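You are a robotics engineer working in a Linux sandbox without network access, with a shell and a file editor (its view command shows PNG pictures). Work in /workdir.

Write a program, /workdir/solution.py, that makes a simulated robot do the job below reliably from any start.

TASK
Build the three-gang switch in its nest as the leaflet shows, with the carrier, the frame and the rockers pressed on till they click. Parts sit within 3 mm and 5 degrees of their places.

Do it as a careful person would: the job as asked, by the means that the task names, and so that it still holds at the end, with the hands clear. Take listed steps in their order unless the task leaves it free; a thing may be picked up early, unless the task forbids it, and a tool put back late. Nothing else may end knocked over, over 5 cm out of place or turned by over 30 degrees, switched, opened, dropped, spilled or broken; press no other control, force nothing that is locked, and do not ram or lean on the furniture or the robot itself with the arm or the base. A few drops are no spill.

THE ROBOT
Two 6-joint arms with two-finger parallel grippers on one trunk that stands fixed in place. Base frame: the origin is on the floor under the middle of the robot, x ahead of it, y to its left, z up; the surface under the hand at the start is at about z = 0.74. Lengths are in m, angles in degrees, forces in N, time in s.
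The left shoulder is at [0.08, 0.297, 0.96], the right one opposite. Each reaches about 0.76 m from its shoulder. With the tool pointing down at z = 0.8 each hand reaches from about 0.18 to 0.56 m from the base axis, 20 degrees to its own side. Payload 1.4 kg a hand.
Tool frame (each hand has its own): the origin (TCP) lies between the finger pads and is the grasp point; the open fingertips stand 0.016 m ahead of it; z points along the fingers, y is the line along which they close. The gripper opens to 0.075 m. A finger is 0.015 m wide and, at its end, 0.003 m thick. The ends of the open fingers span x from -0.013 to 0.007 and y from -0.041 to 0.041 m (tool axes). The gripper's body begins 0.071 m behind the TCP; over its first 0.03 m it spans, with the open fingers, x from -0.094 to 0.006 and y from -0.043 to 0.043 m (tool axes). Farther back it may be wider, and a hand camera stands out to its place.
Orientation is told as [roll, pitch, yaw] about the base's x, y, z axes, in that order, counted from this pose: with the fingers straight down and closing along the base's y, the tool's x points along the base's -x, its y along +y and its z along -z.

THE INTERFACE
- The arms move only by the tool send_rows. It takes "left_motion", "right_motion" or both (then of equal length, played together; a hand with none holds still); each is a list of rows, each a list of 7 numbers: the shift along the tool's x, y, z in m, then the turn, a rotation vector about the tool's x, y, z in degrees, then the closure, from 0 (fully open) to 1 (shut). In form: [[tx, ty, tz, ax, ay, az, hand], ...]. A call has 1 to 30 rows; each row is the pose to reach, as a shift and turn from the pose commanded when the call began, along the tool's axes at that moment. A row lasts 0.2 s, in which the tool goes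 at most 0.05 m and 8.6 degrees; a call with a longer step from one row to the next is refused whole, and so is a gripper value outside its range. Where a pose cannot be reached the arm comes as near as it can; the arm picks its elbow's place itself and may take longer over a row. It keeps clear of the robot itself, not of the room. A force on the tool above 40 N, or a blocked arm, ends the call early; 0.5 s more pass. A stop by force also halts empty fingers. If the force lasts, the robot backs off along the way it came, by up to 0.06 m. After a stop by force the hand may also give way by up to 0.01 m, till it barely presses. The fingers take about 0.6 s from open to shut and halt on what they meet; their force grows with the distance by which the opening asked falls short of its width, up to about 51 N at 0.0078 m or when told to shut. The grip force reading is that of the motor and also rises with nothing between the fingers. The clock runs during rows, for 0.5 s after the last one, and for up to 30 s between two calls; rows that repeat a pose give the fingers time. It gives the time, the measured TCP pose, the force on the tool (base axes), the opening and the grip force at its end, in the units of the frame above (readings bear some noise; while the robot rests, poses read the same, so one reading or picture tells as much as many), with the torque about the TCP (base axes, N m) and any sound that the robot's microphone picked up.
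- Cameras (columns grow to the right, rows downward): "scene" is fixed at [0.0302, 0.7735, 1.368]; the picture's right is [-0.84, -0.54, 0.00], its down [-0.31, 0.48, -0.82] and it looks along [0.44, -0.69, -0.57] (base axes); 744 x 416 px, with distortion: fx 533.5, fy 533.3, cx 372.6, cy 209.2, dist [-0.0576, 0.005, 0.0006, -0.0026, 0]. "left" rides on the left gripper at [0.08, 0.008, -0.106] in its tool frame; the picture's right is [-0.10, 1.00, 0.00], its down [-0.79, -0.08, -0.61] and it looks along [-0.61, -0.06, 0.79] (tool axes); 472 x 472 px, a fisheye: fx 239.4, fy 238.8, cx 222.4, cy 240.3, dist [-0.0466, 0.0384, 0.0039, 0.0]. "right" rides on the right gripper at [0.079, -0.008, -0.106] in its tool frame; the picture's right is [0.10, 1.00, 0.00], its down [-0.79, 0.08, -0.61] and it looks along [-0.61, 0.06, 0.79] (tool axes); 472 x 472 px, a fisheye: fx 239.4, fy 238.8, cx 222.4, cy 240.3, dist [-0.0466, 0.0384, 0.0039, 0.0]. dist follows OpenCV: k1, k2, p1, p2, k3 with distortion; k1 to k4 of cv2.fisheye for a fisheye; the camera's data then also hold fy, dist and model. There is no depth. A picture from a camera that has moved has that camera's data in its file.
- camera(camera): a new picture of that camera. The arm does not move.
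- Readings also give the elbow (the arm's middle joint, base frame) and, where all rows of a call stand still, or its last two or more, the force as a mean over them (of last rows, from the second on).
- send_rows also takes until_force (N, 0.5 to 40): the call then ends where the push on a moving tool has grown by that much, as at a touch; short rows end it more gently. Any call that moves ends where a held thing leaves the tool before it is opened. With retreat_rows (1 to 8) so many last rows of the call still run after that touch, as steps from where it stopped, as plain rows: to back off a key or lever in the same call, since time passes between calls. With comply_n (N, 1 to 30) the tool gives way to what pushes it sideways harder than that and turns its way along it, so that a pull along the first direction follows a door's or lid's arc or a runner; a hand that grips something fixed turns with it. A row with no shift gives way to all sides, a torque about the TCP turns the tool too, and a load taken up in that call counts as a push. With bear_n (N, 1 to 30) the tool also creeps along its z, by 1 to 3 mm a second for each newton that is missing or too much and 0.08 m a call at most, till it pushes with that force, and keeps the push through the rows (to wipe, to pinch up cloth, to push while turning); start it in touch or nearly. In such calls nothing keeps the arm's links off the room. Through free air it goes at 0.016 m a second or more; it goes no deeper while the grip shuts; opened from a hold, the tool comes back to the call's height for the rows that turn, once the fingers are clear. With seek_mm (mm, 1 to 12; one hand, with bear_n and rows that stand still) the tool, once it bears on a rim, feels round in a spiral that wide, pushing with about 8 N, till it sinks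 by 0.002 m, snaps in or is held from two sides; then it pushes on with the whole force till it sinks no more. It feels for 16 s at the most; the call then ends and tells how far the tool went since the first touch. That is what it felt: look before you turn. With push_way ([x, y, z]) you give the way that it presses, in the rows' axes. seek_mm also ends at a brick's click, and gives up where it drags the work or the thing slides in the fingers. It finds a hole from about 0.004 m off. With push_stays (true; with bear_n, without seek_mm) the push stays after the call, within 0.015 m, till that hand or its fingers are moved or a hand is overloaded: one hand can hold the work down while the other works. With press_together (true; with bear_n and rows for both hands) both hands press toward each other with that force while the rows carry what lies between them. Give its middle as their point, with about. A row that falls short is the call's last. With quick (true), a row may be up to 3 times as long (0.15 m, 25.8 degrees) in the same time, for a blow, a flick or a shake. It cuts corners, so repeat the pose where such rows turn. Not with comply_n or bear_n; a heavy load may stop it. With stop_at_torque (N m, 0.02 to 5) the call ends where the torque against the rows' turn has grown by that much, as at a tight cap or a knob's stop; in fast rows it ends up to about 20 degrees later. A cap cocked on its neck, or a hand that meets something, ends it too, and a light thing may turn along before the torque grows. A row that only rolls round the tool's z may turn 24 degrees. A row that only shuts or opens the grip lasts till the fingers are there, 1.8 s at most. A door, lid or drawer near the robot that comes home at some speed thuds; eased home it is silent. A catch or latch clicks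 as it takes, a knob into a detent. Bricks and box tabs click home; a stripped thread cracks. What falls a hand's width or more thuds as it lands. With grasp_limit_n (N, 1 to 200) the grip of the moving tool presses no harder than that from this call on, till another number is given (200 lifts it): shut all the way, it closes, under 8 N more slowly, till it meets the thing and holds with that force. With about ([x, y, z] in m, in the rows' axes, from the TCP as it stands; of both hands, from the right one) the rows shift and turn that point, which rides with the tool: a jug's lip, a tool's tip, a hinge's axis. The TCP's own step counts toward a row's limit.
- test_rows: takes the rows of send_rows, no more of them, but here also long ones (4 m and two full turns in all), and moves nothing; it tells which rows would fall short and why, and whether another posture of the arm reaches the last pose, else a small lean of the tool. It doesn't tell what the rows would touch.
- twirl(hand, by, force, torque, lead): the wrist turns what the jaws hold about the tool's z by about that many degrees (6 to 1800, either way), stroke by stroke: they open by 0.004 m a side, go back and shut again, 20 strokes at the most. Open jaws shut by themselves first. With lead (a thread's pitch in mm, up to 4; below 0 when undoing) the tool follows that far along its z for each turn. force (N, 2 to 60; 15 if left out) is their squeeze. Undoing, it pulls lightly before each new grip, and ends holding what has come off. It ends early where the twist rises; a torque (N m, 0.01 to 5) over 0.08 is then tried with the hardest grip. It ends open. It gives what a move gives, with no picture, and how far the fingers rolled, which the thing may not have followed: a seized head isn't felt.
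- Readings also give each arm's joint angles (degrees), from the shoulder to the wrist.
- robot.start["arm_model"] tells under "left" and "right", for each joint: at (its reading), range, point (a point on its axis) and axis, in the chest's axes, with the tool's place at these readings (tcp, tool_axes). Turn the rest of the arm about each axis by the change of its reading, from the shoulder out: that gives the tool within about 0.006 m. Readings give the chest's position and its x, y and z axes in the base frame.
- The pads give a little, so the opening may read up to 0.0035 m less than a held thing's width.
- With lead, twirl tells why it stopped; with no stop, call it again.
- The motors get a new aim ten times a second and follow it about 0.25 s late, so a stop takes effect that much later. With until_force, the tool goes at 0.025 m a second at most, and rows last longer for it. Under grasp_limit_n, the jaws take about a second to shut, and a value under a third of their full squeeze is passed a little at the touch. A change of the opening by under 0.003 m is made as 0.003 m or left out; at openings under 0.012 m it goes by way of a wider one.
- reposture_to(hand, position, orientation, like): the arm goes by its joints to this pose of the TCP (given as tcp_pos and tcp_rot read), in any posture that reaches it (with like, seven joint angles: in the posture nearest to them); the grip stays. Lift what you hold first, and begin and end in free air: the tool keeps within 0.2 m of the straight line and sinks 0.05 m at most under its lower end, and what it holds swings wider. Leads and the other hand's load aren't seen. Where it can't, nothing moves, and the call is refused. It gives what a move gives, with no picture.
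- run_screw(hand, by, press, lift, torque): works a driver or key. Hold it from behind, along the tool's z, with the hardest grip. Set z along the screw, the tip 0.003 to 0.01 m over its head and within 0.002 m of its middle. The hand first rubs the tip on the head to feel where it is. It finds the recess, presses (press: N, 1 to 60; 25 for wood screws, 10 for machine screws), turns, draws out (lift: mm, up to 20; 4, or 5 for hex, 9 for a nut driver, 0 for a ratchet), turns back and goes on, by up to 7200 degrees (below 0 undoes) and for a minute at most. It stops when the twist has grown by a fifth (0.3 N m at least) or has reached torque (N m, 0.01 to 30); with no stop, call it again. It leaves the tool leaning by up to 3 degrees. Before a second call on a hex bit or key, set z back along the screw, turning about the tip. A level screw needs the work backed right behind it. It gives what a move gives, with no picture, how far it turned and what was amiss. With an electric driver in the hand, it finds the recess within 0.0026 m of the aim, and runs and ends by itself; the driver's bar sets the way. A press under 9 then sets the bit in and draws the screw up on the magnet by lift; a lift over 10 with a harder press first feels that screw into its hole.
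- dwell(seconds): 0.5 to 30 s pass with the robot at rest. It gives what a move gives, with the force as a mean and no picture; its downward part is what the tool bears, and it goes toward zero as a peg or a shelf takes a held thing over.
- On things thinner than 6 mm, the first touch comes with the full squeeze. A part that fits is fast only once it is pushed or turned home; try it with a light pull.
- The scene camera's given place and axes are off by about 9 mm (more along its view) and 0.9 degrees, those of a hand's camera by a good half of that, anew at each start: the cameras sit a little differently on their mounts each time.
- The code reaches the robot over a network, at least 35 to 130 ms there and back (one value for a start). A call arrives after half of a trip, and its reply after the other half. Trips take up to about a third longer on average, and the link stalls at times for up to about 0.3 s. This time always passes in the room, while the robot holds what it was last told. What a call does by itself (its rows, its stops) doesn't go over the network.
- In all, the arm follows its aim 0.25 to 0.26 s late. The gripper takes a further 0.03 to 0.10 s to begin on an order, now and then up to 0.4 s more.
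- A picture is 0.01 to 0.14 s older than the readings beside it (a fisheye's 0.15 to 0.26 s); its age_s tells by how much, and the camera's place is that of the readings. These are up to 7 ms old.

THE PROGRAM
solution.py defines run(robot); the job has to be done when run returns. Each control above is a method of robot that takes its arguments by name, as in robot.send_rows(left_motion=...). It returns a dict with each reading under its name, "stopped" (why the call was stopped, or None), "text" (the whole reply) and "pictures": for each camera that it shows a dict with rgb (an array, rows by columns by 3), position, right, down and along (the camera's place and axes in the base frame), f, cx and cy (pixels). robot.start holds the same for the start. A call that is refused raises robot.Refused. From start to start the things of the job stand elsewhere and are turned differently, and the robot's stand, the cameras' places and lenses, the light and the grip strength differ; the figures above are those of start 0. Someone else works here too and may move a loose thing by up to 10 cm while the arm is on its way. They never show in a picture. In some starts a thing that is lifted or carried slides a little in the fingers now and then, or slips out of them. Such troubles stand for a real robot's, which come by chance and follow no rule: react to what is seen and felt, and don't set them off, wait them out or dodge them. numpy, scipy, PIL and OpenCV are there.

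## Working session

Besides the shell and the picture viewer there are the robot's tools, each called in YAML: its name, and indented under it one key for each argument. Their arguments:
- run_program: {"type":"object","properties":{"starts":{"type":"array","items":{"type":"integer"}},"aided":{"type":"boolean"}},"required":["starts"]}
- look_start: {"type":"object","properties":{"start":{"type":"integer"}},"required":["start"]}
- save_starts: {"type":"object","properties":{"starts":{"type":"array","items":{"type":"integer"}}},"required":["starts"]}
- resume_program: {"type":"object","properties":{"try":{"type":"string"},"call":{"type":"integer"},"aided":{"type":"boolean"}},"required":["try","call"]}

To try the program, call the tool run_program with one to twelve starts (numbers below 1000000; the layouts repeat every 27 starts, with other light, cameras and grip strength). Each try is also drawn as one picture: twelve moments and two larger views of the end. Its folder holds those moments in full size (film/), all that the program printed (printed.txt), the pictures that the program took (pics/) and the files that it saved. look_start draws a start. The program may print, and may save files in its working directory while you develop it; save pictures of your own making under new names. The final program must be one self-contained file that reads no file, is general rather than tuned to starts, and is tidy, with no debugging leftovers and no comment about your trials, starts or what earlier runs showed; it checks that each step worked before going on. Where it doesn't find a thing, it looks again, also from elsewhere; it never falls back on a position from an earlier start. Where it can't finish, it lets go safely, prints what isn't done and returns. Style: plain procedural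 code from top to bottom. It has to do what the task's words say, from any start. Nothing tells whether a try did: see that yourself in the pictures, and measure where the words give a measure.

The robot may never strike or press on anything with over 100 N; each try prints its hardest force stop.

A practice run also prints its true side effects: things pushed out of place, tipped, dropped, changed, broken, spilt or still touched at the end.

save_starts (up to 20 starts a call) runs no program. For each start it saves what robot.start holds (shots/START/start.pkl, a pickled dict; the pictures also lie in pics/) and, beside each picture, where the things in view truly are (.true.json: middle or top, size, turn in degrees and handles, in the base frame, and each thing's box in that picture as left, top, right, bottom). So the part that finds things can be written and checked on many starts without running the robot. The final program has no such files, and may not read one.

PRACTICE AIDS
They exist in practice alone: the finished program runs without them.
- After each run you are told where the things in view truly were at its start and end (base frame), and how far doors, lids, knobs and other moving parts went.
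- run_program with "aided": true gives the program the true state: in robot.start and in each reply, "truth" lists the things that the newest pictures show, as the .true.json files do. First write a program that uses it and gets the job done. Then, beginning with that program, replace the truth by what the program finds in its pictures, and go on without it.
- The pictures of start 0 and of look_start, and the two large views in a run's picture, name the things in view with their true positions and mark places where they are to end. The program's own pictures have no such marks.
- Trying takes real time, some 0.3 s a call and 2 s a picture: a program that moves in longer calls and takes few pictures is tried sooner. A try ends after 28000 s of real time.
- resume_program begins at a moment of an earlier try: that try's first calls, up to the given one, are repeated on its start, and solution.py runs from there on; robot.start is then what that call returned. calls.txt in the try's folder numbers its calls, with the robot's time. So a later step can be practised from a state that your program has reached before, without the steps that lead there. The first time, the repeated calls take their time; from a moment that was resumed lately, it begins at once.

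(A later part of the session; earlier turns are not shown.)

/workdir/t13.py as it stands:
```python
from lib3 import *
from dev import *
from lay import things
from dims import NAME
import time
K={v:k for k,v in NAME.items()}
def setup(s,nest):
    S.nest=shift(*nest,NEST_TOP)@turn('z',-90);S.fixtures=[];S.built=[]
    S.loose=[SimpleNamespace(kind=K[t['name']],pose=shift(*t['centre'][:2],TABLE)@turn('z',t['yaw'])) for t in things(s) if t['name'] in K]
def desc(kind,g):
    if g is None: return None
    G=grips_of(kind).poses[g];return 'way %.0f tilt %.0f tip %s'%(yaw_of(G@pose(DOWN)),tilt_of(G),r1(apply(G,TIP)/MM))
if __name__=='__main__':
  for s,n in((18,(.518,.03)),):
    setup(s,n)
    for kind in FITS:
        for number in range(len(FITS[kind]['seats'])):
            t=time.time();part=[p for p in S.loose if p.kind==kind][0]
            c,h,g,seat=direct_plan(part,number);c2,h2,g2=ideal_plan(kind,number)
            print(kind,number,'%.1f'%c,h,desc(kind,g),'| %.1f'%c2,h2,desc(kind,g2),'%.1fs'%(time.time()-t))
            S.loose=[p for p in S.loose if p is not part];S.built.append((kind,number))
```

```bash
cd /workdir && cat lib2.py
```

```text
from lib1 import *
from scipy.spatial import ConvexHull

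# ---------------------------------------------------------------- the parts
# Each in its own frame: the origin under its middle, the axes as the nest's when it is built in.


def ring(low, high, length, depth, inner_length, inner_depth):
    return ([(0, s * (depth + inner_depth) / 4, low, high, length, (depth - inner_depth) / 2) for s in (-1, 1)]
            + [(s * (length + inner_length) / 4, 0, low, high, (length - inner_length) / 2, inner_depth) for s in (-1, 1)])


GANGS = (-PITCH, 0, PITCH)
WIRE_HOLES = [((a[0], side * 5.1, a[1]), (b[0], side * 5.1, b[1]), 0) for side in (-1, 1) for a, b, _ in circle(0, 6, 0, 2.3)]
MODELS = {
    "bar": solid([([(x, 0, 1.6, 18, 12, 9) for x in GANGS] + [(0, 0, 1.6, 17.3, 60, 2.1)], 0.2)],
                 [edge for x in GANGS for edge in circle(x, 0, 18.1, 3.1)]),
    "contact": solid([([(0, 0, 2, 3.3, 12, 20.6)] + [(s * 5.25, 0, 3.3, 18, 1.5, 13) for s in (-1, 1)], 0)],
                     [edge for s in (-1, 1) for edge in circle(0, s * 8, 3.4, 1.95)], 1),
    "terminal": solid([([(0, 0, 1.5, 18, 14, 10)], 0.4)], circle(0, 0, 18.1, 3.2) + WIRE_HOLES, 1),
    "lamp": solid([([(0, 0, 0, 12.5, 8, 14)], 0.3), ([(0, 0, 12.5, 17.8, 7.1, 12.8)], 1.6)], (), 1),
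    "carrier": solid([(ring(13, 18, 109, 57, 80.5, 16.5) + [(s * 15, 0, 13, 18, 9.5, 16.5) for s in (-1, 1)]
                       + ring(0, 13, 109, 57, 104.6, 52.6), 0.5)], (), 2),
    "toggle": solid([([(0, 0, 17.4, 26, 24, 20)], 1.1), ([(0, 0, 12, 17.4, 19, 15)], 0.3), ([(0, 0, 0, 12, 4, 4)], 1.1)]),
    "frame": solid([(ring(4, 9, 118, 72, 91.5, 46), 1.2), (ring(0, 4, 113, 61, 109.5, 57.5), 0)], (), 2),
    "rocker": solid([([(0, 0, 7, 12, 29.4, 44)], 1.2),
                     ([(0, s * 21, 0.2, 7, 29, 2) for s in (-1, 1)] + ring(0, 7, 28, 25, 24.4, 20.4), 0)],
                    rectangle(0, 0, 12.1, 12, 2.5), 1.5),
    "holder": solid([([(0, 0, 0, 22, 140, 44)], 0)], [edge for x in (-48, 0, 48) for edge in rectangle(x, 0, 22.1, 20.5, 16.5)], 3),
    "rest": solid([([(s * 52, 0, 0, 14, 12, 76) for s in (-1, 1)] + [(0, 0, 0, 4, 92, 20)], 0)], (), 3),
}
HULLS = {kind: spans([(0, 0, 0, *model.boxes.max((0, 1))[[2, 0, 1]] * [1, 2, 2] / MM)]) for kind, model in MODELS.items()}
HULLS.update({kind: MODELS[kind].boxes for kind in ("toggle", "frame", "rest")},
             contact=spans([(0, 0, 0, 3.3, 12, 20.6), (0, 0, 0, 18, 12, 13)]))
NEST_BOXES = spans([HOUSING_BOX, (0, 0, -24, -13, 150, 92), (0, 0, -14, -6.6, 125, 30), (0, 0, -14, -6.6, 90, 73)])
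# Colours as stretches in (redness, blueness, lightness).
BRASS = [((0.06, -0.3, 0.5), (0.13, -0.65, 0.3)), ((0.13, -0.65, 0.3), (0.08, -1.35, -0.3)), ((0.05, -0.5, -0.2), (0, -1.1, -0.8))]
BROWN = [((0.2, -0.1, 0.1), (0.42, -0.3, -0.3)), ((0.42, -0.3, -0.3), (0.4, -0.5, -1.3))]
COLOURS = {
    "bar": BRASS, "terminal": BRASS, "holder": BROWN, "rest": BROWN,
    "contact": [((0.25, -0.2, 0.4), (0.55, -0.45, 0)), ((0.55, -0.45, 0), (1.0, -0.8, -1.1)), ((0.3, -0.3, -0.2), (0.42, -0.55, -0.9))],
    "lamp": [((0.4, -0.7, 0.4), (0.58, -1.4, -0.1)), ((0.4, -0.85, -0.4), (0.6, -1.6, -0.6))],
    "carrier": [((0, -0.13, 1), (0, -0.16, 0.1))],
    "toggle": [((-0.04, 0.02, -0.15), (-0.04, 0.02, -1.4))],
    "frame": [((0.11, -0.42, 0.7), (0.13, -0.6, -0.1))],
    "rocker": [((-0.03, 0, 1.1), (-0.04, 0, 0.3))],
}


def corners(boxes):
    return np.stack([np.stack([boxes[:, a, 0], boxes[:, b, 1], boxes[:, c, 2]], -1)
                     for a, b, c in itertools.product((0, 1), repeat=3)], 1)


def size_of(kind):
    return MODELS[kind].boxes.max((0, 1)) * [2, 2, 1]


def middle_of(kind):
    return size_of(kind) * [0, 0, 0.5]


def centre_of(kind, T):
    return apply(T, middle_of(kind))


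def likeness(kind, rgb):
    """How well each colour suits the part."""
    colours, best = np.stack(chroma(rgb), -1) / np.float32([0.08, 0.1, 0.3]), np.inf
    for a, b in np.float32(COLOURS[kind]) / np.float32([0.08, 0.1, 0.3]):
        share = np.clip((colours - a) @ (b - a) / ((b - a) @ (b - a)), 0, 1)
        best = np.minimum(best, ((colours - a - share[..., None] * (b - a)) ** 2).sum(-1))
    return 1 / (1 + (best / 2.2) ** 2)


def not_mat(rgb):
    red, _, light = chroma(rgb)
    return 1 / (1 + np.exp(np.clip((0.15 * np.clip(light, -0.35, 0.5) - 0.2 - red) / 0.02, -20, 20)))


def covered_in(pic):
    if "covered" not in pic:
        pic["covered"] = hand_mask(pic)
    return pic["covered"]


def on_level(pic, pixels, level):
    way, eye = rays(pic, np.asarray(pixels, float)) @ pic["pose"][:3, :3].T, pic["pose"][:3, 3]
    return eye + way * ((level - eye[2]) / np.minimum(way[..., 2], -0.02))[..., None]


def patch_around(pic, at, half, count):
    """An undistorted cut-out that looks straight at a point, and its camera's pose."""
    eye = pic["pose"][:3, 3]
    z = (at - eye) / norm(at - eye)
    x = np.cross(pic["pose"][:3, 1], z)
    view = pose(np.column_stack([x / norm(x), np.cross(z, x) / norm(x), z]), eye)
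    focal = count / 2 / half * norm(at - eye)
    u, v = np.meshgrid(*[(np.arange(count) - (count - 1) / 2) / focal] * 2)
    pixels = project(pic, apply(inv(pic["pose"]) @ view, np.dstack([u, v, np.ones_like(u)])))
    rgb = cv2.remap(balanced(pic), pixels.astype(np.float32), None, cv2.INTER_LINEAR)
    return SimpleNamespace(view=view, focal=focal, count=count, rgb=rgb,
                           valid=in_view(pic, pixels) & ~lookup(covered_in(pic), pixels))


def shadow(patch, T, boxes):
    """The pixels of the cut-out that the boxes at the pose T cover."""
    points = apply(inv(patch.view) @ T, corners(boxes))
    pixels = points[..., :2] / np.maximum(points[..., 2:], 0.01) * patch.focal + (patch.count - 1) / 2
    mask = np.zeros((patch.count * 2,) * 2, np.uint8)
    for box in pixels:
        cv2.fillConvexPoly(mask, cv2.convexHull(np.rint(box * 16 + 4).astype(np.int32)), 255, cv2.LINE_8, 3)
    return cv2.resize(mask, None, fx=0.5, fy=0.5, interpolation=cv2.INTER_AREA).astype(np.float32) / 255


def overlaps(patch, kind, T, slide):
    """How well the part's shape covers its colour, for each shift by up to slide pixels."""
    if not hasattr(patch, "maps"):
        thing = not_mat(patch.rgb) * patch.valid
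        own = thing * likeness(kind, patch.rgb)
        patch.maps = [np.float32(m) for m in (0.6 * own + 0.4 * thing - (patch.valid - thing) + 0.6 * ~patch.valid, own)]
    inner = slice(slide, patch.count - slide)
    shape = shadow(patch, T, MODELS[kind].boxes)[inner, inner]
    rim = cv2.dilate(shape, np.ones((9, 9))) - shape
    return (cv2.matchTemplate(patch.maps[0], shape, cv2.TM_CCORR)
            - cv2.matchTemplate(patch.maps[1], rim, cv2.TM_CCORR)) / (shape.sum() + 1)


def shape_guesses(pic, kind, at, rests=(np.eye(4),), off=0.008):
    """Poses near the point at which the part's shape fits the picture, the best first."""
    radius, found = norm(size_of(kind)) / 2, []
    patch = patch_around(pic, at, 1.15 * radius + off, 96)
    slide = int(48 * off / (1.15 * radius + off))
    for number, rest in enumerate(rests):
        middle = apply(rest, middle_of(kind))
        centre = on_level(pic, project(pic, apply(inv(pic["pose"]), at)), TABLE + middle[2])
        for yaw in np.arange(0, 360 if number else 180, 6 if radius > 0.03 else 12):
            T = shift(*centre) @ turn("z", yaw) @ shift(*-middle) @ rest
            scores = overlaps(patch, kind, T, slide)
            v, u = np.unravel_index(scores.argmax(), scores.shape)
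            way = patch.view[:3, :3] @ [u - slide, v - slide, patch.focal]
            moved = patch.view[:3, 3] + way * (centre[2] - patch.view[2, 3]) / min(way[2], -1e-3)
            found.append((float(scores.max()), number, shift(*moved - centre) @ T))
    return sorted(found, key=lambda guess: -guess[0])


LYING, PROPPED = (0.3, 0.3, 6, 4, 4, 0.3), (8, 8, 6, 4, 4, 6)


def fit_part(pics, kind, T, spread=LYING, reaches=(3, 2.5, 2, 1.5, 1, 1)):
    """Fit a part near the pose T; spread counts about and along the room's axes."""
    level = shift(*centre_of(kind, T))
    return fit_edges([(pic, pic["pose"], MODELS[kind], covered_in(pic)) for pic in pics], level, spread, reaches, inv(level) @ T)


def shape_score(pic, kind, T):
    patch = patch_around(pic, centre_of(kind, T), 0.575 * norm(size_of(kind)) + 0.008, 96)
    return float(overlaps(patch, kind, T, 0)[0, 0])


def locate(pics, kind, at, rests=(np.eye(4),), off=0.008, spread=LYING):
    """The part near a point, with a score from 0 to 1 for how well its shape and edges fit."""
    best, tried = SimpleNamespace(kind=kind, pose=shift(*at[:2], TABLE), score=0.0), []
    for score, number, T in shape_guesses(pics[0], kind, at, rests, off):
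        if len(tried) == 3 + len(rests) or (tried and score < tried[0][0] - 0.15):
            break
        if any(n == number and min(angle(T, U), angle(T @ turn("z", 180), U)) < 20 for _, n, U in tried):
            continue
        tried.append((score, number, T))
        T, edges = fit_part(pics, kind, T, spread, (3, 2.5, 2, 1.5, 1, 1) if spread is LYING else (8, 8, 6, 6, 4, 4, 3, 3, 2, 1.5, 1, 1))
        score = (np.mean([shape_score(pic, kind, T) for pic in pics]) + edges) / 2
        if score > best.score:
            best.pose, best.score = T, score
    return best


@functools.cache
def rests_of(kind):
    """The ways in which the part can lie on a level surface, the upright one first."""
    boxes = HULLS[kind]
    points, volumes = corners(boxes).reshape(-1, 3), np.prod(boxes[:, 1] - boxes[:, 0], axis=1)
    weight, hull, rests = volumes @ boxes.mean(1) / volumes.sum(), ConvexHull(points), [np.eye(4)]
    for plane in hull.equations:
        down = plane[:3] * (1 if plane[0] + plane[1] > 0 else [-1, -1, 1])
        foot = weight - plane[:3] * (plane[:3] @ weight + plane[3])
        stable = (hull.equations[:, :3] @ foot + hull.equations[:, 3]).max() < 1e-6
        if stable and all(rest[2, :3] @ down > -0.98 for rest in rests):
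            axis = np.cross(down, (0, 0, -1)) + [1e-9, 0, 0]
            T = twist(np.r_[axis / norm(axis) * np.arccos(np.clip(-down[2], -1, 1)), 0, 0, 0])
            if -plane[3] - plane[:3] @ weight < 0.015 or not rests:
                rests.append(shift(z=-apply(T, points)[:, 2].min()) @ T)
    return rests


def recognise(pics, kind, at, off=0.008):
    """The same, also trying other ways of lying if the part does not fit as standing on the table."""
    best = locate(pics, kind, at, off=off)
    if kind == "frame" and best.score < 0.85:
        other = locate(pics, kind, at, (np.eye(4), shift(z=0.01)), off, PROPPED)
        best = other if other.score > best.score + 0.04 else best
    if kind in S.upset or (kind == "toggle" and best.score < 0.62):
        other = locate(pics, kind, at, rests_of(kind), off)
        best = other if other.score > best.score + (0.03 if kind in S.upset else 0.1) else best
    return best


# ---------------------------------------------------------------- surveying the table

FIXTURES = ("holder", "rest")
COUNTS = dict(holder=1, carrier=1, frame=1, rest=1, rocker=3, bar=1, toggle=3, contact=3, terminal=3, lamp=1)


def view_worth(pic, places):
    """Near and steep views are the best."""
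    way = places - pic["pose"][:3, 3]
    return way[..., 2] ** 4 / (way ** 2).sum(-1) ** 4


def best_views(pics, at, radius):
    ring = at + radius * np.array([(0, 0, 0), (1, 0, 0), (-1, 0, 0), (0, 1, 0), (0, -1, 0)])

    def worth(pic):
        pixels = project(pic, apply(inv(pic["pose"]), ring))
        return view_worth(pic, at) * np.mean(in_view(pic, pixels) & ~lookup(covered_in(pic), pixels)) ** 12

    return sorted(pics, key=worth, reverse=True)


def footprint(places, T, boxes, margin):
    mask = np.zeros(places.shape[:2], np.uint8)
    for box in apply(T, corners(boxes + [[-margin], [margin]])):
        cv2.fillConvexPoly(mask, cv2.convexHull(np.rint((box[:, :2] - places[0, 0, :2]) / 0.002).astype(np.int32)), 1)
    return mask > 0


def spots_of(evidence, places, kind):
    """The places with most of a part's colour."""
    side = int(norm(size_of(kind)[:2]) / 0.002 * 0.8) | 1
    amount, spots = cv2.GaussianBlur(cv2.blur(evidence, (side, side)), (0, 0), side / 5), []
    while len(spots) < COUNTS[kind] + 4 and amount.max() > 0.04:
        v, u = np.unravel_index(amount.argmax(), amount.shape)
        spots.append(places[v, u])
        cv2.circle(amount, (int(u), int(v)), side, 0, -1)
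    return spots


def room_on_mat(things, places):
    """For each place, how far it is from the mat's edge and from large things that stand on it."""
    green = cv2.morphologyEx(np.uint8(things < 0.3), cv2.MORPH_OPEN, np.ones((9, 9)))
    mat = np.zeros_like(green)
    cv2.fillConvexPoly(mat, cv2.convexHull(max(cv2.findContours(green, cv2.RETR_EXTERNAL, cv2.CHAIN_APPROX_SIMPLE)[0],
                                               key=cv2.contourArea)), 1)
    large = cv2.morphologyEx(np.uint8(things > 0.5), cv2.MORPH_OPEN, np.ones((39, 39))) > 0
    mat[large & ~footprint(places, S.nest, NEST_BOXES, 0.05) | (places[..., 0] > 0.82)] = 0
    return cv2.distanceTransform(np.pad(mat, 1), cv2.DIST_L2, 3)[1:-1, 1:-1] * 0.002


def survey(pics):
    """Find all loose parts and the fixtures in pictures of the whole table."""
    total, weight = 0, 1e-9
    for pic in pics:
        rgb, valid, places = from_above(pic, TABLE + 0.012)
        worth = valid * view_worth(pic, places)
        total, weight = total + rgb * worth[..., None], weight + worth
    rgb = np.float32(total / weight[..., None])
    things = np.float32(not_mat(rgb))
    S.places, S.room = places, room_on_mat(things, places)
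    things[(S.room < 0.007) | footprint(places, S.nest, NEST_BOXES, 0.003)] = 0
    found = []
    for kinds in (("holder", "carrier", "frame"), ("rest", "rocker", "bar"), ("toggle", "contact", "terminal", "lamp")):
        offers = []
        for kind in (kind for kind in kinds if missing(kind, found)):
            radius, evidence = norm(size_of(kind)[:2]) / 2, things * likeness(kind, rgb)
            for at in spots_of(evidence, places, kind):
                part = recognise(best_views(pics, at, radius)[:1], kind, at, 0.008 + radius / 4)
                mask = footprint(places, part.pose, HULLS[kind], 0)
                offers.append((part.score + 0.4 * evidence[mask].sum() / (mask.sum() + 1), part))
                note("offer", kind, r1(at[:2], 3), "%.2f %.2f" % (part.score, offers[-1][0]))
        for merit, part in sorted(offers, key=lambda offer: -offer[0]):
            taken = any(inside(apply(inv(other.pose), centre_of(part.kind, part.pose)), HULLS[other.kind], 0.008)
                        for other in found if other.kind not in ("frame", "rest") and part.kind != "rest")
            if missing(part.kind, found) and merit > 0.55 and not taken:
                things[footprint(places, part.pose, HULLS[part.kind], 0.003)] = 0
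                found.append(part)
    S.loose = [part for part in found if part.kind not in FIXTURES]
    S.fixtures = [part for part in found if part.kind in FIXTURES]


def missing(kind, parts):
    return COUNTS[kind] - sum(part.kind == kind for part in parts) - sum(built == kind for built, _ in S.built)
```

```bash
cd /workdir && cat lib3.py
```

```text
from lib2 import *

# ---------------------------------------------------------------- where the parts go
# seats: in the nest's frame. depth: how far a part sinks once it meets its rim. lead: the outline that meets
# the rim, and its height on the part. cap: it goes over its seat, not into it. All in mm.

FITS = {
    "bar": dict(seats=[(0, 17.95, -10)], depth=9.5, lead=(72, 9, 0.5), cap=False),
    "contact": dict(seats=[(x, 0.4, -10) for x in GANGS], depth=9.5, lead=(12, 20.4, 0.5), cap=False),
    "terminal": dict(seats=[(x, -17.35, -10) for x in GANGS], depth=9.5, lead=(14, 10, 0.5), cap=False),
    "lamp": dict(seats=[(44.45, 0.25, -10)], depth=9.5, lead=(8, 14, 0.5), cap=False),
    "carrier": dict(seats=[(0, 0, -4)], depth=4, lead=(104.6, 52.6, 0), cap=True),
    "toggle": dict(seats=[(x, 0, -4) for x in GANGS], depth=5.8, lead=(19, 15, 12), cap=False),
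    "frame": dict(seats=[(0, 0, 9)], depth=4, lead=(109.5, 57.5, 0), cap=True),
    "rocker": dict(seats=[(x, 0, 14.6) for x in GANGS], depth=7, lead=(24.4, 20.4, 0), cap=True),
}
# Where a part may be gripped: a box of it, and the axes along which the fingers may close on that.
HOLDS = {
    "bar": [((0, 0, 1.6, 18, 12, 9), "yz"), ((0, 0, 1.6, 18, 72, 9), "x")] + [((x, 0, 1.6, 18, 12, 9), "y") for x in (-30, 30)],
    "contact": [((0, 0, 2, 18, 12, 13), "xy")],
    "terminal": [((0, 0, 1.5, 18, 14, 10), "xy")],
    "lamp": [((0, 0, 0.5, 16.5, 8, 14), "xy")],
    "carrier": [((0, 0, 0, 18, 109, 57), "y")],
    "toggle": [((0, 0, 17.4, 26, 24, 20), "xy")],
    "frame": [((0, 0, 4, 9, 118, 72), "y")] + [((0, y, 4, 9, 91, 13), "y") for y in (-29.5, 29.5)]
    + [((x, 0, 4, 9, 13.25, 46), "x") for x in (-52.4, 52.4)],
    "rocker": [((0, 0, 7, 12, 29.4, 44), "x"), ((0, 0, 0, 12, 29, 44), "y")],
}
UNFIT = {("contact", "y"): 4, ("bar", "x"): 2, ("bar", "z"): np.inf}
TIP = np.array([0, 0, 0.016])
FLIPS = (np.eye(4), turn("z", 180))


def seat_of(kind, number):
    return shift(*np.array(FITS[kind]["seats"][number]) * MM)


# ---------------------------------------------------------------- room for the hand

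@functools.cache
def hand_points():
    """Points all over the shut hand, how they move as it opens, and the room that each should keep."""
    z, share, outside, side = np.meshgrid(np.r_[16:-4:-2.5, -4:-63:-6], np.linspace(0, 1, 5), (0, 1), (-1, 1))
    back, thick = np.interp(-z, [-16, 6, 51], [-8, -26, -97]), np.interp(-z, [-16, 6, 45], [3, 6.5, 22])
    fingers = np.stack([7 + share * (back - 7), side * outside * (thick + share * (3 - thick)), z], -1).reshape(-1, 3)
    body = list(itertools.product((-97, -45, 7), (-43, 0, 43), (-60, -100)))
    points = np.vstack([fingers * MM, np.array(body) * MM, CAMERA_BOX])
    ways = np.zeros_like(points)
    ways[:side.size, 1] = side.ravel() / 2
    return points, ways, np.clip(0.06 * (TIP[2] - points[:, 2]) - 0.5 * MM, 0, 2.5 * MM)


def clearance(poses, gaps, things):
    """For each tool pose, the least distance of the hand from the things, each a pose and its boxes."""
    points, ways, keep = hand_points()
    points = (points + ways * np.reshape(gaps, (-1, 1, 1))) @ poses[:, :3, :3].swapaxes(1, 2) + poses[:, None, :3, 3]
    distance = np.full(points.shape[:2], 0.02)
    low = np.nonzero(points[..., 2] < TABLE + 0.07)
    for T, boxes in things:
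        local = apply(inv(T), points[low])
        near = ((local > boxes.min((0, 1)) - 0.01) & (local < boxes.max((0, 1)) + 0.01)).all(1)
        at, local = (low[0][near], low[1][near]), local[near, None]
        distance[at] = np.minimum(distance[at], np.maximum(boxes[:, 0] - local, local - boxes[:, 1]).max(2).min(1))
    return (distance - keep).min(1)


def headroom(poses, gaps):
    """For each tool pose, the height of the hand's lowest point above the table."""
    points = np.vstack([np.array([(7, 3, 16), (-8, 3, 16), (-99, 24, -49)]) * MM, CAMERA_BOX])
    points[:, 1] = np.abs(points[:, 1])
    up = poses[..., 2, :3] * [1, 0, 1] - np.abs(poses[..., 2, :3]) * [0, 1, 0]
    return (up @ points.T).min(-1) + up[..., 1] * gaps / 2 + poses[..., 2, 3] - TABLE


def assembly(nest):
    return [(nest, NEST_BOXES)] + [(nest @ seat_of(kind, number), HULLS[kind]) for kind, number in S.built]


def obstacles(part=None):
    return assembly(S.nest) + [(other.pose, HULLS[other.kind]) for other in S.loose + S.fixtures if other is not part]


def strain(hand, poses):
    """How awkward the tool poses are for the arm; endless where it does not reach."""
    q, spare = inverse(hand, poses)
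    margin = np.degrees(np.minimum(q - JOINT_LOW, JOINT_HIGH - q)).min(-1)
    return np.where((spare > 2 * MM) & (margin > 0), 4 * MM / np.maximum(spare, MM) + 3 / (np.abs(margin) + 2), np.inf)


def tilt_of(poses):
    return np.degrees(np.arctan2(-poses[..., 2, 0], -poses[..., 2, 2]))


# ---------------------------------------------------------------- grips

@functools.cache
def grips_of(kind):
    """Tool poses in the part's frame, the widths that they grip, and how poor a hold each gives."""
    tools = np.array([aimed((0, 0, 0), 0, pitch) @ shift(*-TIP) for pitch in range(-177, 180, 3)])
    found = []
    for box, axes in HOLDS[kind]:
        low, high = spans([box])[0]
        for axis, flip in itertools.product(axes, FLIPS):
            face = shift(*(low + high) / 2) @ {"x": turn("z", 90), "y": np.eye(4), "z": turn("x", 90)}[axis] @ flip
            long, wide, tall = np.abs(face[:3, :3].T @ (high - low))
            spots = np.mgrid[(MM - long) / 2:long / 2:MM, 0:1, (MM - tall) / 2:tall / 2:MM].reshape(3, -1).T
            along = np.linspace(-1, 1, 7 + 2 * int(long / 0.025)) * (long / 2 + 2 * MM)
            for u, v in itertools.product(along, np.arange(tall / 2 - 1.5 * MM, -tall / 2 - 4 * MM, -1.5 * MM)):
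                x, _, behind = np.moveaxis((spots - (u, 0, v)) @ tools[:, :3, :3] * [1, 1, -1], -1, 0)
                touched = (behind > 0) & (behind < 0.025) & (x < 7 * MM) & (x > -7 * MM - 0.8 * behind)
                area = touched.sum(1) + 1e-9
                deep, middle = (touched * behind).sum(1) / area, apply(face, touched @ spots / area[:, None])
                cost = (45 / np.minimum(area, 110) + 2.5 * MM / np.clip(deep, MM, 4 * MM) + deep / 0.02
                        + norm(middle[:, :2], axis=1) / 0.03)
                good = (area > 22) & (deep > 1.5 * MM)
                found.append((face @ shift(u, 0, v) @ tools[good], np.full(good.sum(), wide), cost[good],
                              np.full(good.sum(), UNFIT.get((kind, axis), 0))))
    poses, widths, costs, unfit = (np.concatenate(column) for column in zip(*found))
    return SimpleNamespace(poses=poses, widths=widths, costs=costs, unfit=unfit)


def tightness(room):
    return np.where(room > 0.5 * MM, (1.5 * MM / np.maximum(room, 0.5 * MM)) ** 2, np.inf)


def cheapest(costs, extra):
    """The least cost, with what extra adds to it for some indices, and its index."""
    order, best = np.argsort(costs), (np.inf, None)
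    for first in range(0, min(np.isfinite(costs).sum(), 6000), 150):
        batch = order[first:first + 150]
        if costs[batch[0]] + 0.1 > best[0]:
            break
        totals = costs[batch] + extra(batch)
        best = min(best, (totals.min(), batch[totals.argmin()]), key=lambda found: found[0])
    return best


def opening(widths, skew=0):
    return np.minimum(widths + 0.011 + 0.03 * abs(np.sin(np.radians(skew))), OPEN)


def lying_costs(kind, T):
    """For each grip, how near the hand comes to the table with the part at T."""
    grips = grips_of(kind)
    return tightness(headroom(T @ grips.poses, opening(grips.widths)))


def skewed(part, skew):
    """The part's pose once fingers that close askew have turned it."""
    centre = centre_of(part.kind, part.pose)
    return shift(*centre) @ turn("z", skew) @ shift(*-centre) @ part.pose


def taking(hand, part, skew=0):
    """The costs of all grips on a loose part: those quickly known, and a function for the rest."""
    grips, T = grips_of(part.kind), skewed(part, skew)
    tools, things = T @ grips.poses, obstacles(part) + [(part.pose, HULLS[part.kind])]

    def extra(some):
        gaps = opening(grips.widths[some], skew)
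        room = np.minimum(clearance(tools[some], gaps, things), clearance(shift(z=0.012) @ tools[some], gaps, things))
        shut = clearance(tools[some], grips.widths[some] + 0.004, [(T, HULLS[part.kind])])
        return tightness(room) + np.where(shut > 0, 0, np.inf)

    steep = np.maximum(0, np.abs(tilt_of(tools) - 10) - 25) / 25
    level = np.where(np.abs(tools[:, 2, 1]) < 0.5, 0, np.inf)
    return grips.costs + lying_costs(part.kind, T) + strain(hand, tools) + steep + level + abs(skew) / 10, extra


def seating(hand, kind, seat):
    """The same for putting the part on its seat."""
    grips = grips_of(kind)
    tools = seat @ shift(z=0.35 * FITS[kind]["depth"] * MM) @ grips.poses
    things = obstacles()
    costs = 2 * strain(hand, tools) + ((tilt_of(tools) - 12) / 17) ** 2 + tightness(headroom(tools, grips.widths))
    return costs + grips.unfit, lambda some: tightness(np.minimum(clearance(tools[some], grips.widths[some] - 0.002, things),
                                                                  clearance(tools[some], grips.widths[some] + 0.005, things)))


# ---------------------------------------------------------------- plans
# A plan takes a part with one hand and grip, and brings it to its seat or to a place on the mat.

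NO_PLAN = SimpleNamespace(cost=np.inf)
SKEWS = (0, 12, -12, 24, -24, 36, -36)


def better(*plans):
    return min(plans, key=lambda plan: plan.cost)


def direct_plan(part, number):
    """The best way to put the part on its seat with one grip."""
    best = NO_PLAN
    for skew, hand in itertools.product(SKEWS, HANDS):
        if best.cost < 3 + abs(skew) / 10:
            break
        first, first_extra = taking(hand, part, skew)
        for flip in FLIPS if first.min() < best.cost else ():
            seat = seat_of(part.kind, number) @ flip
            then, then_extra = seating(hand, part.kind, S.nest @ seat)
            cost, grip = cheapest(np.where(first + then < best.cost, first + then, np.inf),
                                  lambda some: first_extra(some) + then_extra(some))
            best = better(best, SimpleNamespace(cost=cost, part=part, hand=hand, grip=grip, skew=skew, seat=seat, place=None))
    return best


def last_grips(kind, number, rest):
    """For each hand, the best grip for the seat among those that the part allows when it lies like this."""
    found, grips = [], grips_of(kind)
    level = np.where(np.abs((rest @ grips.poses)[:, 2, 1]) < 0.5, 0, np.inf)
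    for hand in HANDS:
        options = []
        for flip in FLIPS:
            costs, extra = seating(hand, kind, S.nest @ seat_of(kind, number) @ flip)
            options.append(cheapest(costs + grips.costs + level + lying_costs(kind, shift(z=TABLE) @ rest), extra))
        found.append((*min(options, key=lambda option: option[0]), hand))
    return [option for option in found if np.isfinite(option[0])]


def free_places(part, rest):
    """Poses on free mat, and what each costs for its lack of room and its distance from the nest."""
    spots, room = S.places[::10, ::10].reshape(-1, 3) * [1, 1, 0] + [0, 0, TABLE], S.room[::10, ::10].ravel()
    for T, boxes in obstacles(part):
        local = apply(inv(T), spots + [0, 0, 0.01])[:, None]
        room = np.minimum(room, norm(np.maximum(0, np.maximum(boxes[:, 0] - local, local - boxes[:, 1])), axis=2).min(1))
    room = room - norm(size_of(part.kind)) / 2
    good = (room > 0.015) & (spots[:, 0] > 0.3) & (spots[:, 0] < 0.6) & (np.abs(spots[:, 1]) < 0.48)
    centred = shift(*-centre_of(part.kind, rest)[:2]) @ rest
    places = np.tile([turn("z", yaw) @ centred for yaw in range(0, 360, 15)], (good.sum(), 1, 1))
    places[:, :3, 3] += np.repeat(spots[good], 24, axis=0)
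    return places, np.repeat(0.02 / np.minimum(room, 0.05)[good] + norm(spots - S.nest[:3, 3], axis=1)[good], 24)


def place_for(part, rest, users, away_from=None):
    """The cheapest free place at which all these hands and grips can be used: its cost and pose."""
    places, costs = free_places(part, rest)
    grips, things = grips_of(part.kind), obstacles(part)
    for hand, grip in users:
        costs = costs + strain(hand, places @ grips.poses[grip]) + 0.004 / np.maximum(inverse(hand, places @ grips.poses[grip])[1], MM)
    if away_from is not None:
        costs[norm(places[:, :3, 3] - away_from, axis=1) < 0.22] = np.inf
    cost, index = cheapest(costs, lambda some: sum(
        tightness(clearance(places[some] @ grips.poses[grip], opening(grips.widths[grip]), things) / 4) for _, grip in users))
    return cost, None if index is None else places[index]


def rest_of(part):
    """How the part lies, whichever way it is turned."""
    return max(rests_of(part.kind), key=lambda rest: max(rest[2, :3] @ (part.pose @ flip)[2, :3] for flip in FLIPS))


def staging_plan(part, number, away_from=None):
    """The best way to lay the part down so that a good grip for its seat becomes possible."""
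    best, kind, now = NO_PLAN, part.kind, rest_of(part)
    choices = []
    for index, rest in enumerate(rests_of(kind)):
        if rest[2, 2] > now[2, 2] + 0.1 or rest is now:
            wobbly = 4 * (kind == "toggle" and index == 0) + 3 * (rest is not now)
            lasts = last_grips(kind, number, rest) or [(15 - 5 * rest[2, 2], None, None)] * (rest is not now)
            choices += [(cost + wobbly, rest @ flip, grip, hand) for cost, grip, hand in lasts for flip in FLIPS[:1 + (index > 0)]]
    for skew, hand in itertools.product(SKEWS, HANDS):
        first, first_extra = taking(hand, part, skew)
        for last_cost, rest, last_grip, last_hand in choices:
            level = np.where(np.abs((rest @ grips_of(kind).poses)[:, 2, 1]) < 0.5, 0, np.inf)
            costs = first + level + lying_costs(kind, shift(z=TABLE) @ rest) / 2 + last_cost
            cost, grip = cheapest(np.where(costs + 1.3 < best.cost, costs, np.inf), first_extra)
            if cost + 1.3 < best.cost:
                users = [(hand, grip)] + [(last_hand, last_grip)] * (last_hand is not None)
                more, place = place_for(part, rest, users, away_from)
                best = better(best, SimpleNamespace(cost=cost + more, part=part, hand=hand, grip=grip, skew=skew, seat=None, place=place))
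    return best


def plan_for(part, number):
    direct = direct_plan(part, number)
    return direct if direct.cost < 6 else better(direct, staging_plan(part, number))
```

```bash
cd /workdir && cat lib4.py dv.py ex3.py t19.py solution.py
```

```text
from lib3 import *

# ---------------------------------------------------------------- pushing with soft joints

STIFFNESS = np.array([80, 80, 80, 10, 10, 10.0])


def pushing(hand, T, force=(0, 0, 0), at=None, shake=0.0):
    """The motor pose with which the tool, truly at T, presses with this force at that point."""
    q = inverse(hand, motor_pose(hand, T))[0]
    start = forward(hand, q)
    point = T[:3, 3] if at is None else at
    torques = [(apply(forward(hand, q + step) @ inv(start), point) - point) @ force / 1e-5 for step in np.eye(6) * 1e-5]
    return forward(hand, q + torques / STIFFNESS + STICKING * shake)


def stroke(hand, stages, shake=0.6):
    """Rows through stages, each the rows that it takes, a tool pose, a force and the point where that acts."""
    rows = []
    for (_, A, force_a, at_a), (count, B, force_b, at_b) in zip(stages, stages[1:]):
        for share in np.arange(1, count + 1) / count:
            rows.append(pushing(hand, blend(A, B, share), force_a + share * (force_b - force_a), at_a + share * (at_b - at_a),
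                                shake * (-1) ** len(rows)))
    return rows


def rise(hand, height, gap=None):
    """Straight up from where the tool is."""
    T = where(hand)
    return play(hand, [motor_pose(hand, drawn_in(hand, shift(z=z) @ T)) for z in height * np.array([0, 0.1, 0.25, 0.45, 0.7, 1])], gap)


def use(hand):
    """Get the other arm out of the way."""
    if S.working not in (hand, None):
        park(S.working, OPEN)
    S.working = hand


# ---------------------------------------------------------------- taking and laying down

def look_at(hand, at, distance, aside=0):
    """A picture of a place from nearby."""
    use(hand)
    out = at - arm_base(hand)
    for tilt in range(0, 60, 4):
        T = lifted(viewpoint(hand, at, np.degrees(np.arctan2(out[1], out[0])) + aside, tilt, distance, 12), SAFE - 0.012)
        if reachable(hand, T):
            break
    travel(hand, drawn_in(hand, T), OPEN)
    return look(hand)


def grip_frame(T):
    """A level frame at the fingertips, its y along the way they close."""
    return shift(*apply(T, TIP)) @ turn("z", np.degrees(np.arctan2(-T[0, 1], T[1, 1])))


def take(hand, part, grip, skew=0):
    """Grip a loose part and lift it. Returns whether it is in the hand."""
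    use(hand)
    kind, G, wide = part.kind, grips_of(part.kind).poses[grip], grips_of(part.kind).widths[grip]
    if not travel(hand, shift(z=0.022) @ skewed(part.pose, skew) @ G, opening(wide, skew), ease=True):
        return False
    T, score = fit_part([look(hand)], kind, part.pose, reaches=(6, 5, 4, 3, 2, 1.5, 1, 1))
    note("pre %.2f" % score, tw(inv(part.pose) @ T), part=(kind, T))
    if score < 0.45:
        return False
    part.pose, goal = T, skewed(T, skew) @ G
    if not (settle(hand, shift(z=0.016) @ goal, MM, 2) and settle(hand, goal, 0.8 * MM, 4)):
        rise(hand, 0.04)
        return False
    note("off", tw(inv(goal) @ where(hand)))
    play(hand, [S.command[hand]] * 3, 0)
    if not -4 * MM < width(hand) - wide < (2 * MM if skew == 0 else 0.03):
        note("width", width(hand))
        play(hand, [S.command[hand]], opening(wide, skew))
        rise(hand, 0.04)
        return False
    pic, frame = look(hand), grip_frame(where(hand))
    guess = where(hand) @ inv(G) if skew == 0 else T
    guess = shift(*frame[:3, :3] @ (frame[:3, :3].T @ (T - guess)[:3, 3] * [1, 0, 1])) @ guess
    T, score = fit_edges([(pic, pic["pose"], MODELS[kind], covered_in(pic))], frame,
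                         (0.25, 0.3, 0.25 + abs(skew), 2, 0.5, 0.5), seat=inv(frame) @ guess)
    S.held = SimpleNamespace(kind=kind, pose=inv(where(hand)) @ T, width=width(hand),
                             corners=corners(HULLS[kind]).reshape(-1, 3))
    note("shut %.2f w %.1f" % (score, width(hand) / MM), tw(G @ S.held.pose), part=(kind, T))
    S.loose.remove(part)
    rise(hand, 0.035)
    return True


def still_held(hand, pic):
    """Whether the part is still in the fingers; follows it if it has slid."""
    if width(hand) < S.held.width - 3 * MM:
        return False
    sight = TIP - S.mount[hand][:3, 3]
    frame = shift(*TIP) @ turn("y", np.degrees(np.arctan2(sight[0], sight[2])))
    T, score = fit_edges([(pic, S.mount[hand], MODELS[S.held.kind], covered_in(pic))], frame,
                         (0.2, 0.4, 0.2, 1.5, 0.4, 0.2), seat=inv(frame) @ S.held.pose)
    note("held %.2f" % score, tw(inv(S.held.pose) @ T), part=(S.held.kind, where(hand) @ T))
    S.held.pose = T
    return True


def let_go(hand, wider=0.008):
    """Open the fingers without any push left on the part, and rise."""
    play(hand, [reading(hand)] * 2)
    play(hand, [S.command[hand]] * 3, min(S.held.width + 1.5 * MM + wider, OPEN))
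    S.held = None
    rise(hand, 0.035)


def lay_down(hand, T):
    """Put the held part on the table at T."""
    kind = S.held.kind
    travel(hand, shift(z=0.012) @ T @ inv(S.held.pose), ease=True)
    if not still_held(hand, look(hand)):
        S.held = None
        return None
    tool, none = T @ inv(S.held.pose), np.zeros(3)
    play(hand, stroke(hand, [(0, shift(z=0.012) @ tool, none, T[:3, 3]), (8, tool, none, T[:3, 3]),
                             (6, shift(z=-2 * MM) @ tool, np.array([0, 0, -0.7]), T[:3, 3])]))
    part = SimpleNamespace(kind=kind, pose=shift(z=T[2, 3] - (where(hand) @ S.held.pose)[2, 3]) @ where(hand) @ S.held.pose)
    note("laid", tw(inv(T) @ where(hand) @ S.held.pose))
    let_go(hand, 0.012)
    S.loose.append(part)
    return part


# ---------------------------------------------------------------- putting parts on their seats

def placed(model, T):
    return SimpleNamespace(**dict(vars(model), points=model.points + T[:3, 3], boxes=model.boxes + T[:3, 3]))


def nest_model():
    return joined([EMPTY_NEST] + [placed(MODELS[kind], seat_of(kind, number)) for kind, number in S.built])


def nest_seen(pic, nest, hiding=None):
    """The nest's pose as this picture shows it, and the share of its edges found."""
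    covered = covered_in(pic).astype(np.uint8)
    if hiding is not None:
        for box in corners(HULLS[hiding[0]] + [[-1.5 * MM], [1.5 * MM]]):
            fill(covered, pic, inv(pic["pose"]) @ hiding[1], box)
    T, score = fit_nest(pic, inv(pic["pose"]) @ nest, nest_model(), 8, covered > 0)
    return pic["pose"] @ T, score


def miss_of(hand, nest, seat):
    """How far the held part is from its seat in a new picture, and the nest's pose in that; None if it is lost."""
    pic = look(hand)
    if not still_held(hand, pic):
        return None, nest
    nest, score = nest_seen(pic, nest, (S.held.kind, where(hand) @ S.held.pose))
    miss = inv(nest @ seat) @ where(hand) @ S.held.pose
    note("nest %.2f" % score, "miss", tw(miss), nest=nest)
    return miss, nest


def feel_in(hand, seat, landed):
    """Bear on the rim with the held part, circle and rock it till its chamfers take it in, and sink it."""
    fit, grip = FITS[S.held.kind], inv(S.held.pose)
    length, depth, height = np.array(fit["lead"]) * MM
    rim = seat @ shift(z=(fit["depth"] - 1) * MM + height)
    rock_x, rock_y = np.minimum(np.degrees(0.8 * MM / np.array([depth, length])), 3)

    def stage(rows, z, down, x=0.0, y=0.0):
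        T = rim @ turn("y", rock_y * x) @ turn("x", -rock_x * y) @ shift(z=z * MM - height)
        return rows, T @ grip, seat[:3, :3] @ [2.2 * x, 2.2 * y, -down], rim[:3, 3]

    stages = [stage(0, 0, 4)] if landed else [stage(0, 5, 0), stage(4, 0, 0), stage(3, 0, 4)]
    if not landed:
        move(hand, stages[0][1], step=0.01)
    for k in range(18):
        share = min(1, (k + 1) / 4, (18 - k) / 8)
        stages.append(stage(1, 0, 4, share * np.cos(k * np.pi / 3), share * np.sin(k * np.pi / 3)))
    return play(hand, stroke(hand, stages + [stage(4, 1 - fit["depth"], 4)]))


def put_on(hand, seat):
    """Work the held part onto its seat, which is given in the nest's frame. Returns whether it is on."""
    fit, nest = FITS[S.held.kind], S.nest
    above = shift(z=(fit["depth"] + 13) * MM) @ seat
    for attempt in range(3):
        travel(hand, nest @ above @ inv(S.held.pose), ease=True)
        miss, nest = miss_of(hand, nest, seat)
        aim = nest @ seat
        for landed in (False, True, True):
            if miss is None:
                return False
            feel_in(hand, aim, landed)
            miss, nest = miss_of(hand, nest, seat)
            if miss is None or miss[2, 3] < (fit["depth"] - 2.5) * MM:
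                return miss is not None
            aim = aim @ shift(*-miss[:2, 3])
        rise(hand, 0.015)
    return False


def press(hand, T, force):
    """Press straight down with the shut fingertips, whose pose at the touch is T."""
    none, at = np.zeros(3), apply(T, TIP)
    down = np.array([0, 0, -1.0])
    travel(hand, shift(z=0.008) @ T, 0, ease=True)
    stages = [(0, shift(z=0.008) @ T, none, at), (4, T, none, at), (3, T, 2 * down, at)]
    for push in range(6, force + 1, 4):
        stages.append((3, T, push * down, at))
        clicks = S.clicks
        done = play(hand, stroke(hand, stages, 0.4))
        stages = stages[-1:]
        note("press", push, force_of(hand), tw(inv(T) @ where(hand)), sound())
        if S.clicks > clicks or not done:
            break
    play(hand, stroke(hand, stages + [(6, T, none, at), (3, shift(z=0.02) @ T, none, at)], 0))
"""development harness: call counting, picture log, notes, checkpoints"""
import builtins,pickle,sys,copy,numpy as np
import lib0
from lib0 import S,untwist
LOG=[];CHECK={};N=[0];QUIET=[False];NOTES=[]
def r1(v,k=1): return np.round(np.asarray(v,float),k).tolist()
def tw(T):
    v=untwist(T);return '[%.1f %.1f %.1f|%.1f %.1f %.1f]'%(*(v[3:]*1000),*np.degrees(v[:3]))
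def note(*a,**k):
    s=' '.join(str(x) for x in a)
    if LOG: LOG[-1].update(k);LOG[-1].setdefault('notes',[]).append(s)
    if s:
        NOTES.append('%d/%d %s'%(N[0],len(LOG)-1,s))
        if not QUIET[0]: print(' ',len(LOG)-1,s)
def sound(): return ' '.join(l for l in S.reply['text'].split('\n') if 'sound' in l.lower() or 'hear' in l.lower() or 'click' in l.lower())+(' STOP '+str(S.reply['stopped']) if S.reply['stopped'] else '')
def force_of(h): return r1(S.reply[h+'_ft_force'],0)
for f in(note,tw,r1,sound,force_of): setattr(builtins,f.__name__,f)
class Counted:
    def __init__(s,robot): s.r=robot;s.start=robot.start;s.Refused=robot.Refused
    def __getattr__(s,name):
        def call(**k):
            out=getattr(s.r,name)(**k);N[0]+=1
            if name=='send_rows':
                x=[l for l in out['text'].split('\n') if any(w in l.lower() for w in('sound','hear','click','short','reach','stopped','left the','slip'))]
                if x: note('REPLY',' '.join(x)[:260])
            return out
        return call
_prepare=lib0.prepare
def logged(pic,hand,gap):
    p=_prepare(pic,hand,gap);f=sys._getframe(2)
    LOG.append(dict({a:b for a,b in p.items() if a not in('dx','dy')},tag=f.f_code.co_name,built=list(S.built),call=N[0]));return p
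def state():
    d={k:v for k,v in vars(S).items() if k not in('robot','survey')}
    d['reply']={k:v for k,v in S.reply.items() if k!='pictures'};return copy.deepcopy(d)
def checkpoint(name):
    CHECK[name]=(N[0],state());NOTES.append('== %s call %d t %.0f'%(name,N[0],S.reply['time_s']))
    if not QUIET[0]: print(NOTES[-1])
builtins.checkpoint=checkpoint
def begin(robot):
    lib0.prepare=logged;return Counted(robot)
def resume(robot,d,name=None):
    D=pickle.load(open(f'/workdir/runs/{d}/log.pkl','rb'));S.robot=begin(robot)
    if name is None:
        vars(S).update(dict(loose=[],built=[],fixtures=[],held=None,working=None,clicks=0,upset=set(),rests=dict(left=30,right=30)),**D['state']);S.reply=D.get('reply') or D['start'];N[0]=70
    else: N[0],st=D['check'][name];vars(S).update(st)
def dump():
    pickle.dump(dict(log=LOG,state=state(),check=CHECK),open('log.pkl','wb'));open('notes.txt','w').write('\n'.join(NOTES)+'\n')
def load(d):
    import glob
    D=pickle.load(open(glob.glob(f'/workdir/runs/{d}*/log.pkl')[0],'rb'));vars(S).update(dict(loose=[],built=[],fixtures=[],held=None,working=None,clicks=0,upset=set(),rests=dict(left=30,right=30)),**D['state']);load.D=D;return D['log']
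def prep(l): return dict(_prepare(l,l['hand'],l['gap']))
def bgr(p): return np.ascontiguousarray(p['rgb'][...,::-1])
from dv import *
from lib4 import *
import t13
def one(kind,number,which=0):
    part=[p for p in S.loose if p.kind==kind][which]
    h=direct_plan(part,number)[1] or 'left'
    pic=look_at(h,apply(part.pose,middle_of(kind)),.17 if size_of(kind)[0]<.05 else .21)
    a,b,part.pose=locate(pic,kind,apply(part.pose,middle_of(kind)),off=.02);note('close %.2f %.2f'%(a,b),part=(kind,part.pose))
    c,h,g,seat=direct_plan(part,number);print(kind,number,h,'%.1f'%c,t13.desc(kind,g))
    assert take(h,part,g)
    S.seat=inv(S.nest)@seat
    checkpoint(f'held {kind}{number}')
    finish(kind,number)
def finish(kind,number):
    h=S.working
    ok=put_on(h,S.seat);print('put',ok)
    if FITS[kind]['cap']: held_press(h)
    let_go(h);pic=look(h);N,s=nest_seen(pic,S.nest,(kind,S.nest@S.seat))
    P=N@S.seat;m=MODELS[kind];m=SimpleNamespace(**dict(vars(m),boxes=np.vstack([m.boxes]+[b+(inv(N@seat_of(kind,number))@T)[:3,3] for T,b in assembly(N)])))
    r=max((fit_edges([(pic,pic['pose'],m,covered_in(pic))],N@seat_of(kind,number)@shift(z=z*MM),(1,1,1,.3,.3,2))[::-1] for z in(-2,0,2,4,6)),key=lambda r:r[0])
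    note('after %.2f %.2f'%(s,r[0]),tw(inv(N@seat_of(kind,number))@r[1]),nest=N,part=(kind,r[1]))
    S.built.append((kind,number))
    checkpoint(f'done {kind}{number}')

def held_press(h):
    seat=S.nest@S.seat;T=seat@inv(S.held.pose);at=seat[:3,3];down=np.array([0,0,-1.])
    stages=[(0,T,4*down,at)]
    for push in range(8,33,4):
        stages.append((4,T,push*down,at));c=S.clicks
        done=play(h,stroke(h,stages,.4));stages=stages[-1:]
        note('press',push,force_of(h),tw(inv(T)@where(h)),sound())
        if S.clicks>c or not done: break
    miss_of(h,S.nest,S.seat)
    play(h,stroke(h,stages+[(6,T,0*down,at)],0))
    miss_of(h,S.nest,S.seat)
def fix_mount():
    import pickle
    D=pickle.load(open('/workdir/runs/011_start18/log.pkl','rb'))
    S.mount['right']=fit_mount('right',[prep(l) for l in D['log'] if l.get('tag')=='finger' and l['hand']=='right'])[1]
    calibrate()
from dv import *
from lib4 import *
from t13 import desc
import time,pickle
def show(p): return 'NONE' if not np.isfinite(p.cost) else '%.1f %s sk%d %s %s'%(p.cost,p.hand[0],p.skew,desc(p.part.kind,p.grip),'' if p.place is None else '-> %s %.0f'%(r1(p.place[:2,3],2),yaw_of(p.place)))
if __name__=='__main__':
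  for s in eval(sys.argv[1]):
    vars(S).update(pickle.load(open(f'sv{s}.pkl','rb')));t=time.time();print('start',s)
    for p in S.loose:
        if p.kind=='toggle' and p.pose[2,2]<0: p.pose=shift(*p.pose[:2,3],TABLE)@turn('z',yaw_of(p.pose))
    for kind in FITS:
        for number in (0,2,1)[:COUNTS[kind]]:
          for step in range(3):
            plans=[plan_for(p,number) for p in S.loose if p.kind==kind]
            ok=[p for p in plans if np.isfinite(p.cost)]
            if not ok:
                part=[p for p in S.loose if p.kind==kind][0];print('  NONE',kind,number,r1(part.pose[:2,3],3),round(yaw_of(part.pose)));S.loose.remove(part);break
            p=max(ok,key=lambda p:p.cost)
            if p.cost>6 or p.skew or p.place is not None or step: print('  ',kind,number,r1(p.part.pose[:2,3],2),show(p))
            if p.place is None: S.loose.remove(p.part);break
            p.part.pose=p.place
          S.built.append((kind,number))
    print('  %.0fs'%(time.time()-t))
import sys;sys.path.insert(0,'/workdir')
from dv import *
from lib4 import *
def run(robot):
  try:
    QUIET[0]=True
    start_up(begin(robot));get_ready();checkpoint('ready')
    m=calibrate()[36:].reshape(-1,6);print(len(m),r1(np.sqrt((m**2).mean(0))),r1(S.nest[:2,3],3),[n.split(' ',1)[1] for n in NOTES if 'mount' in n])
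  finally: dump()
```

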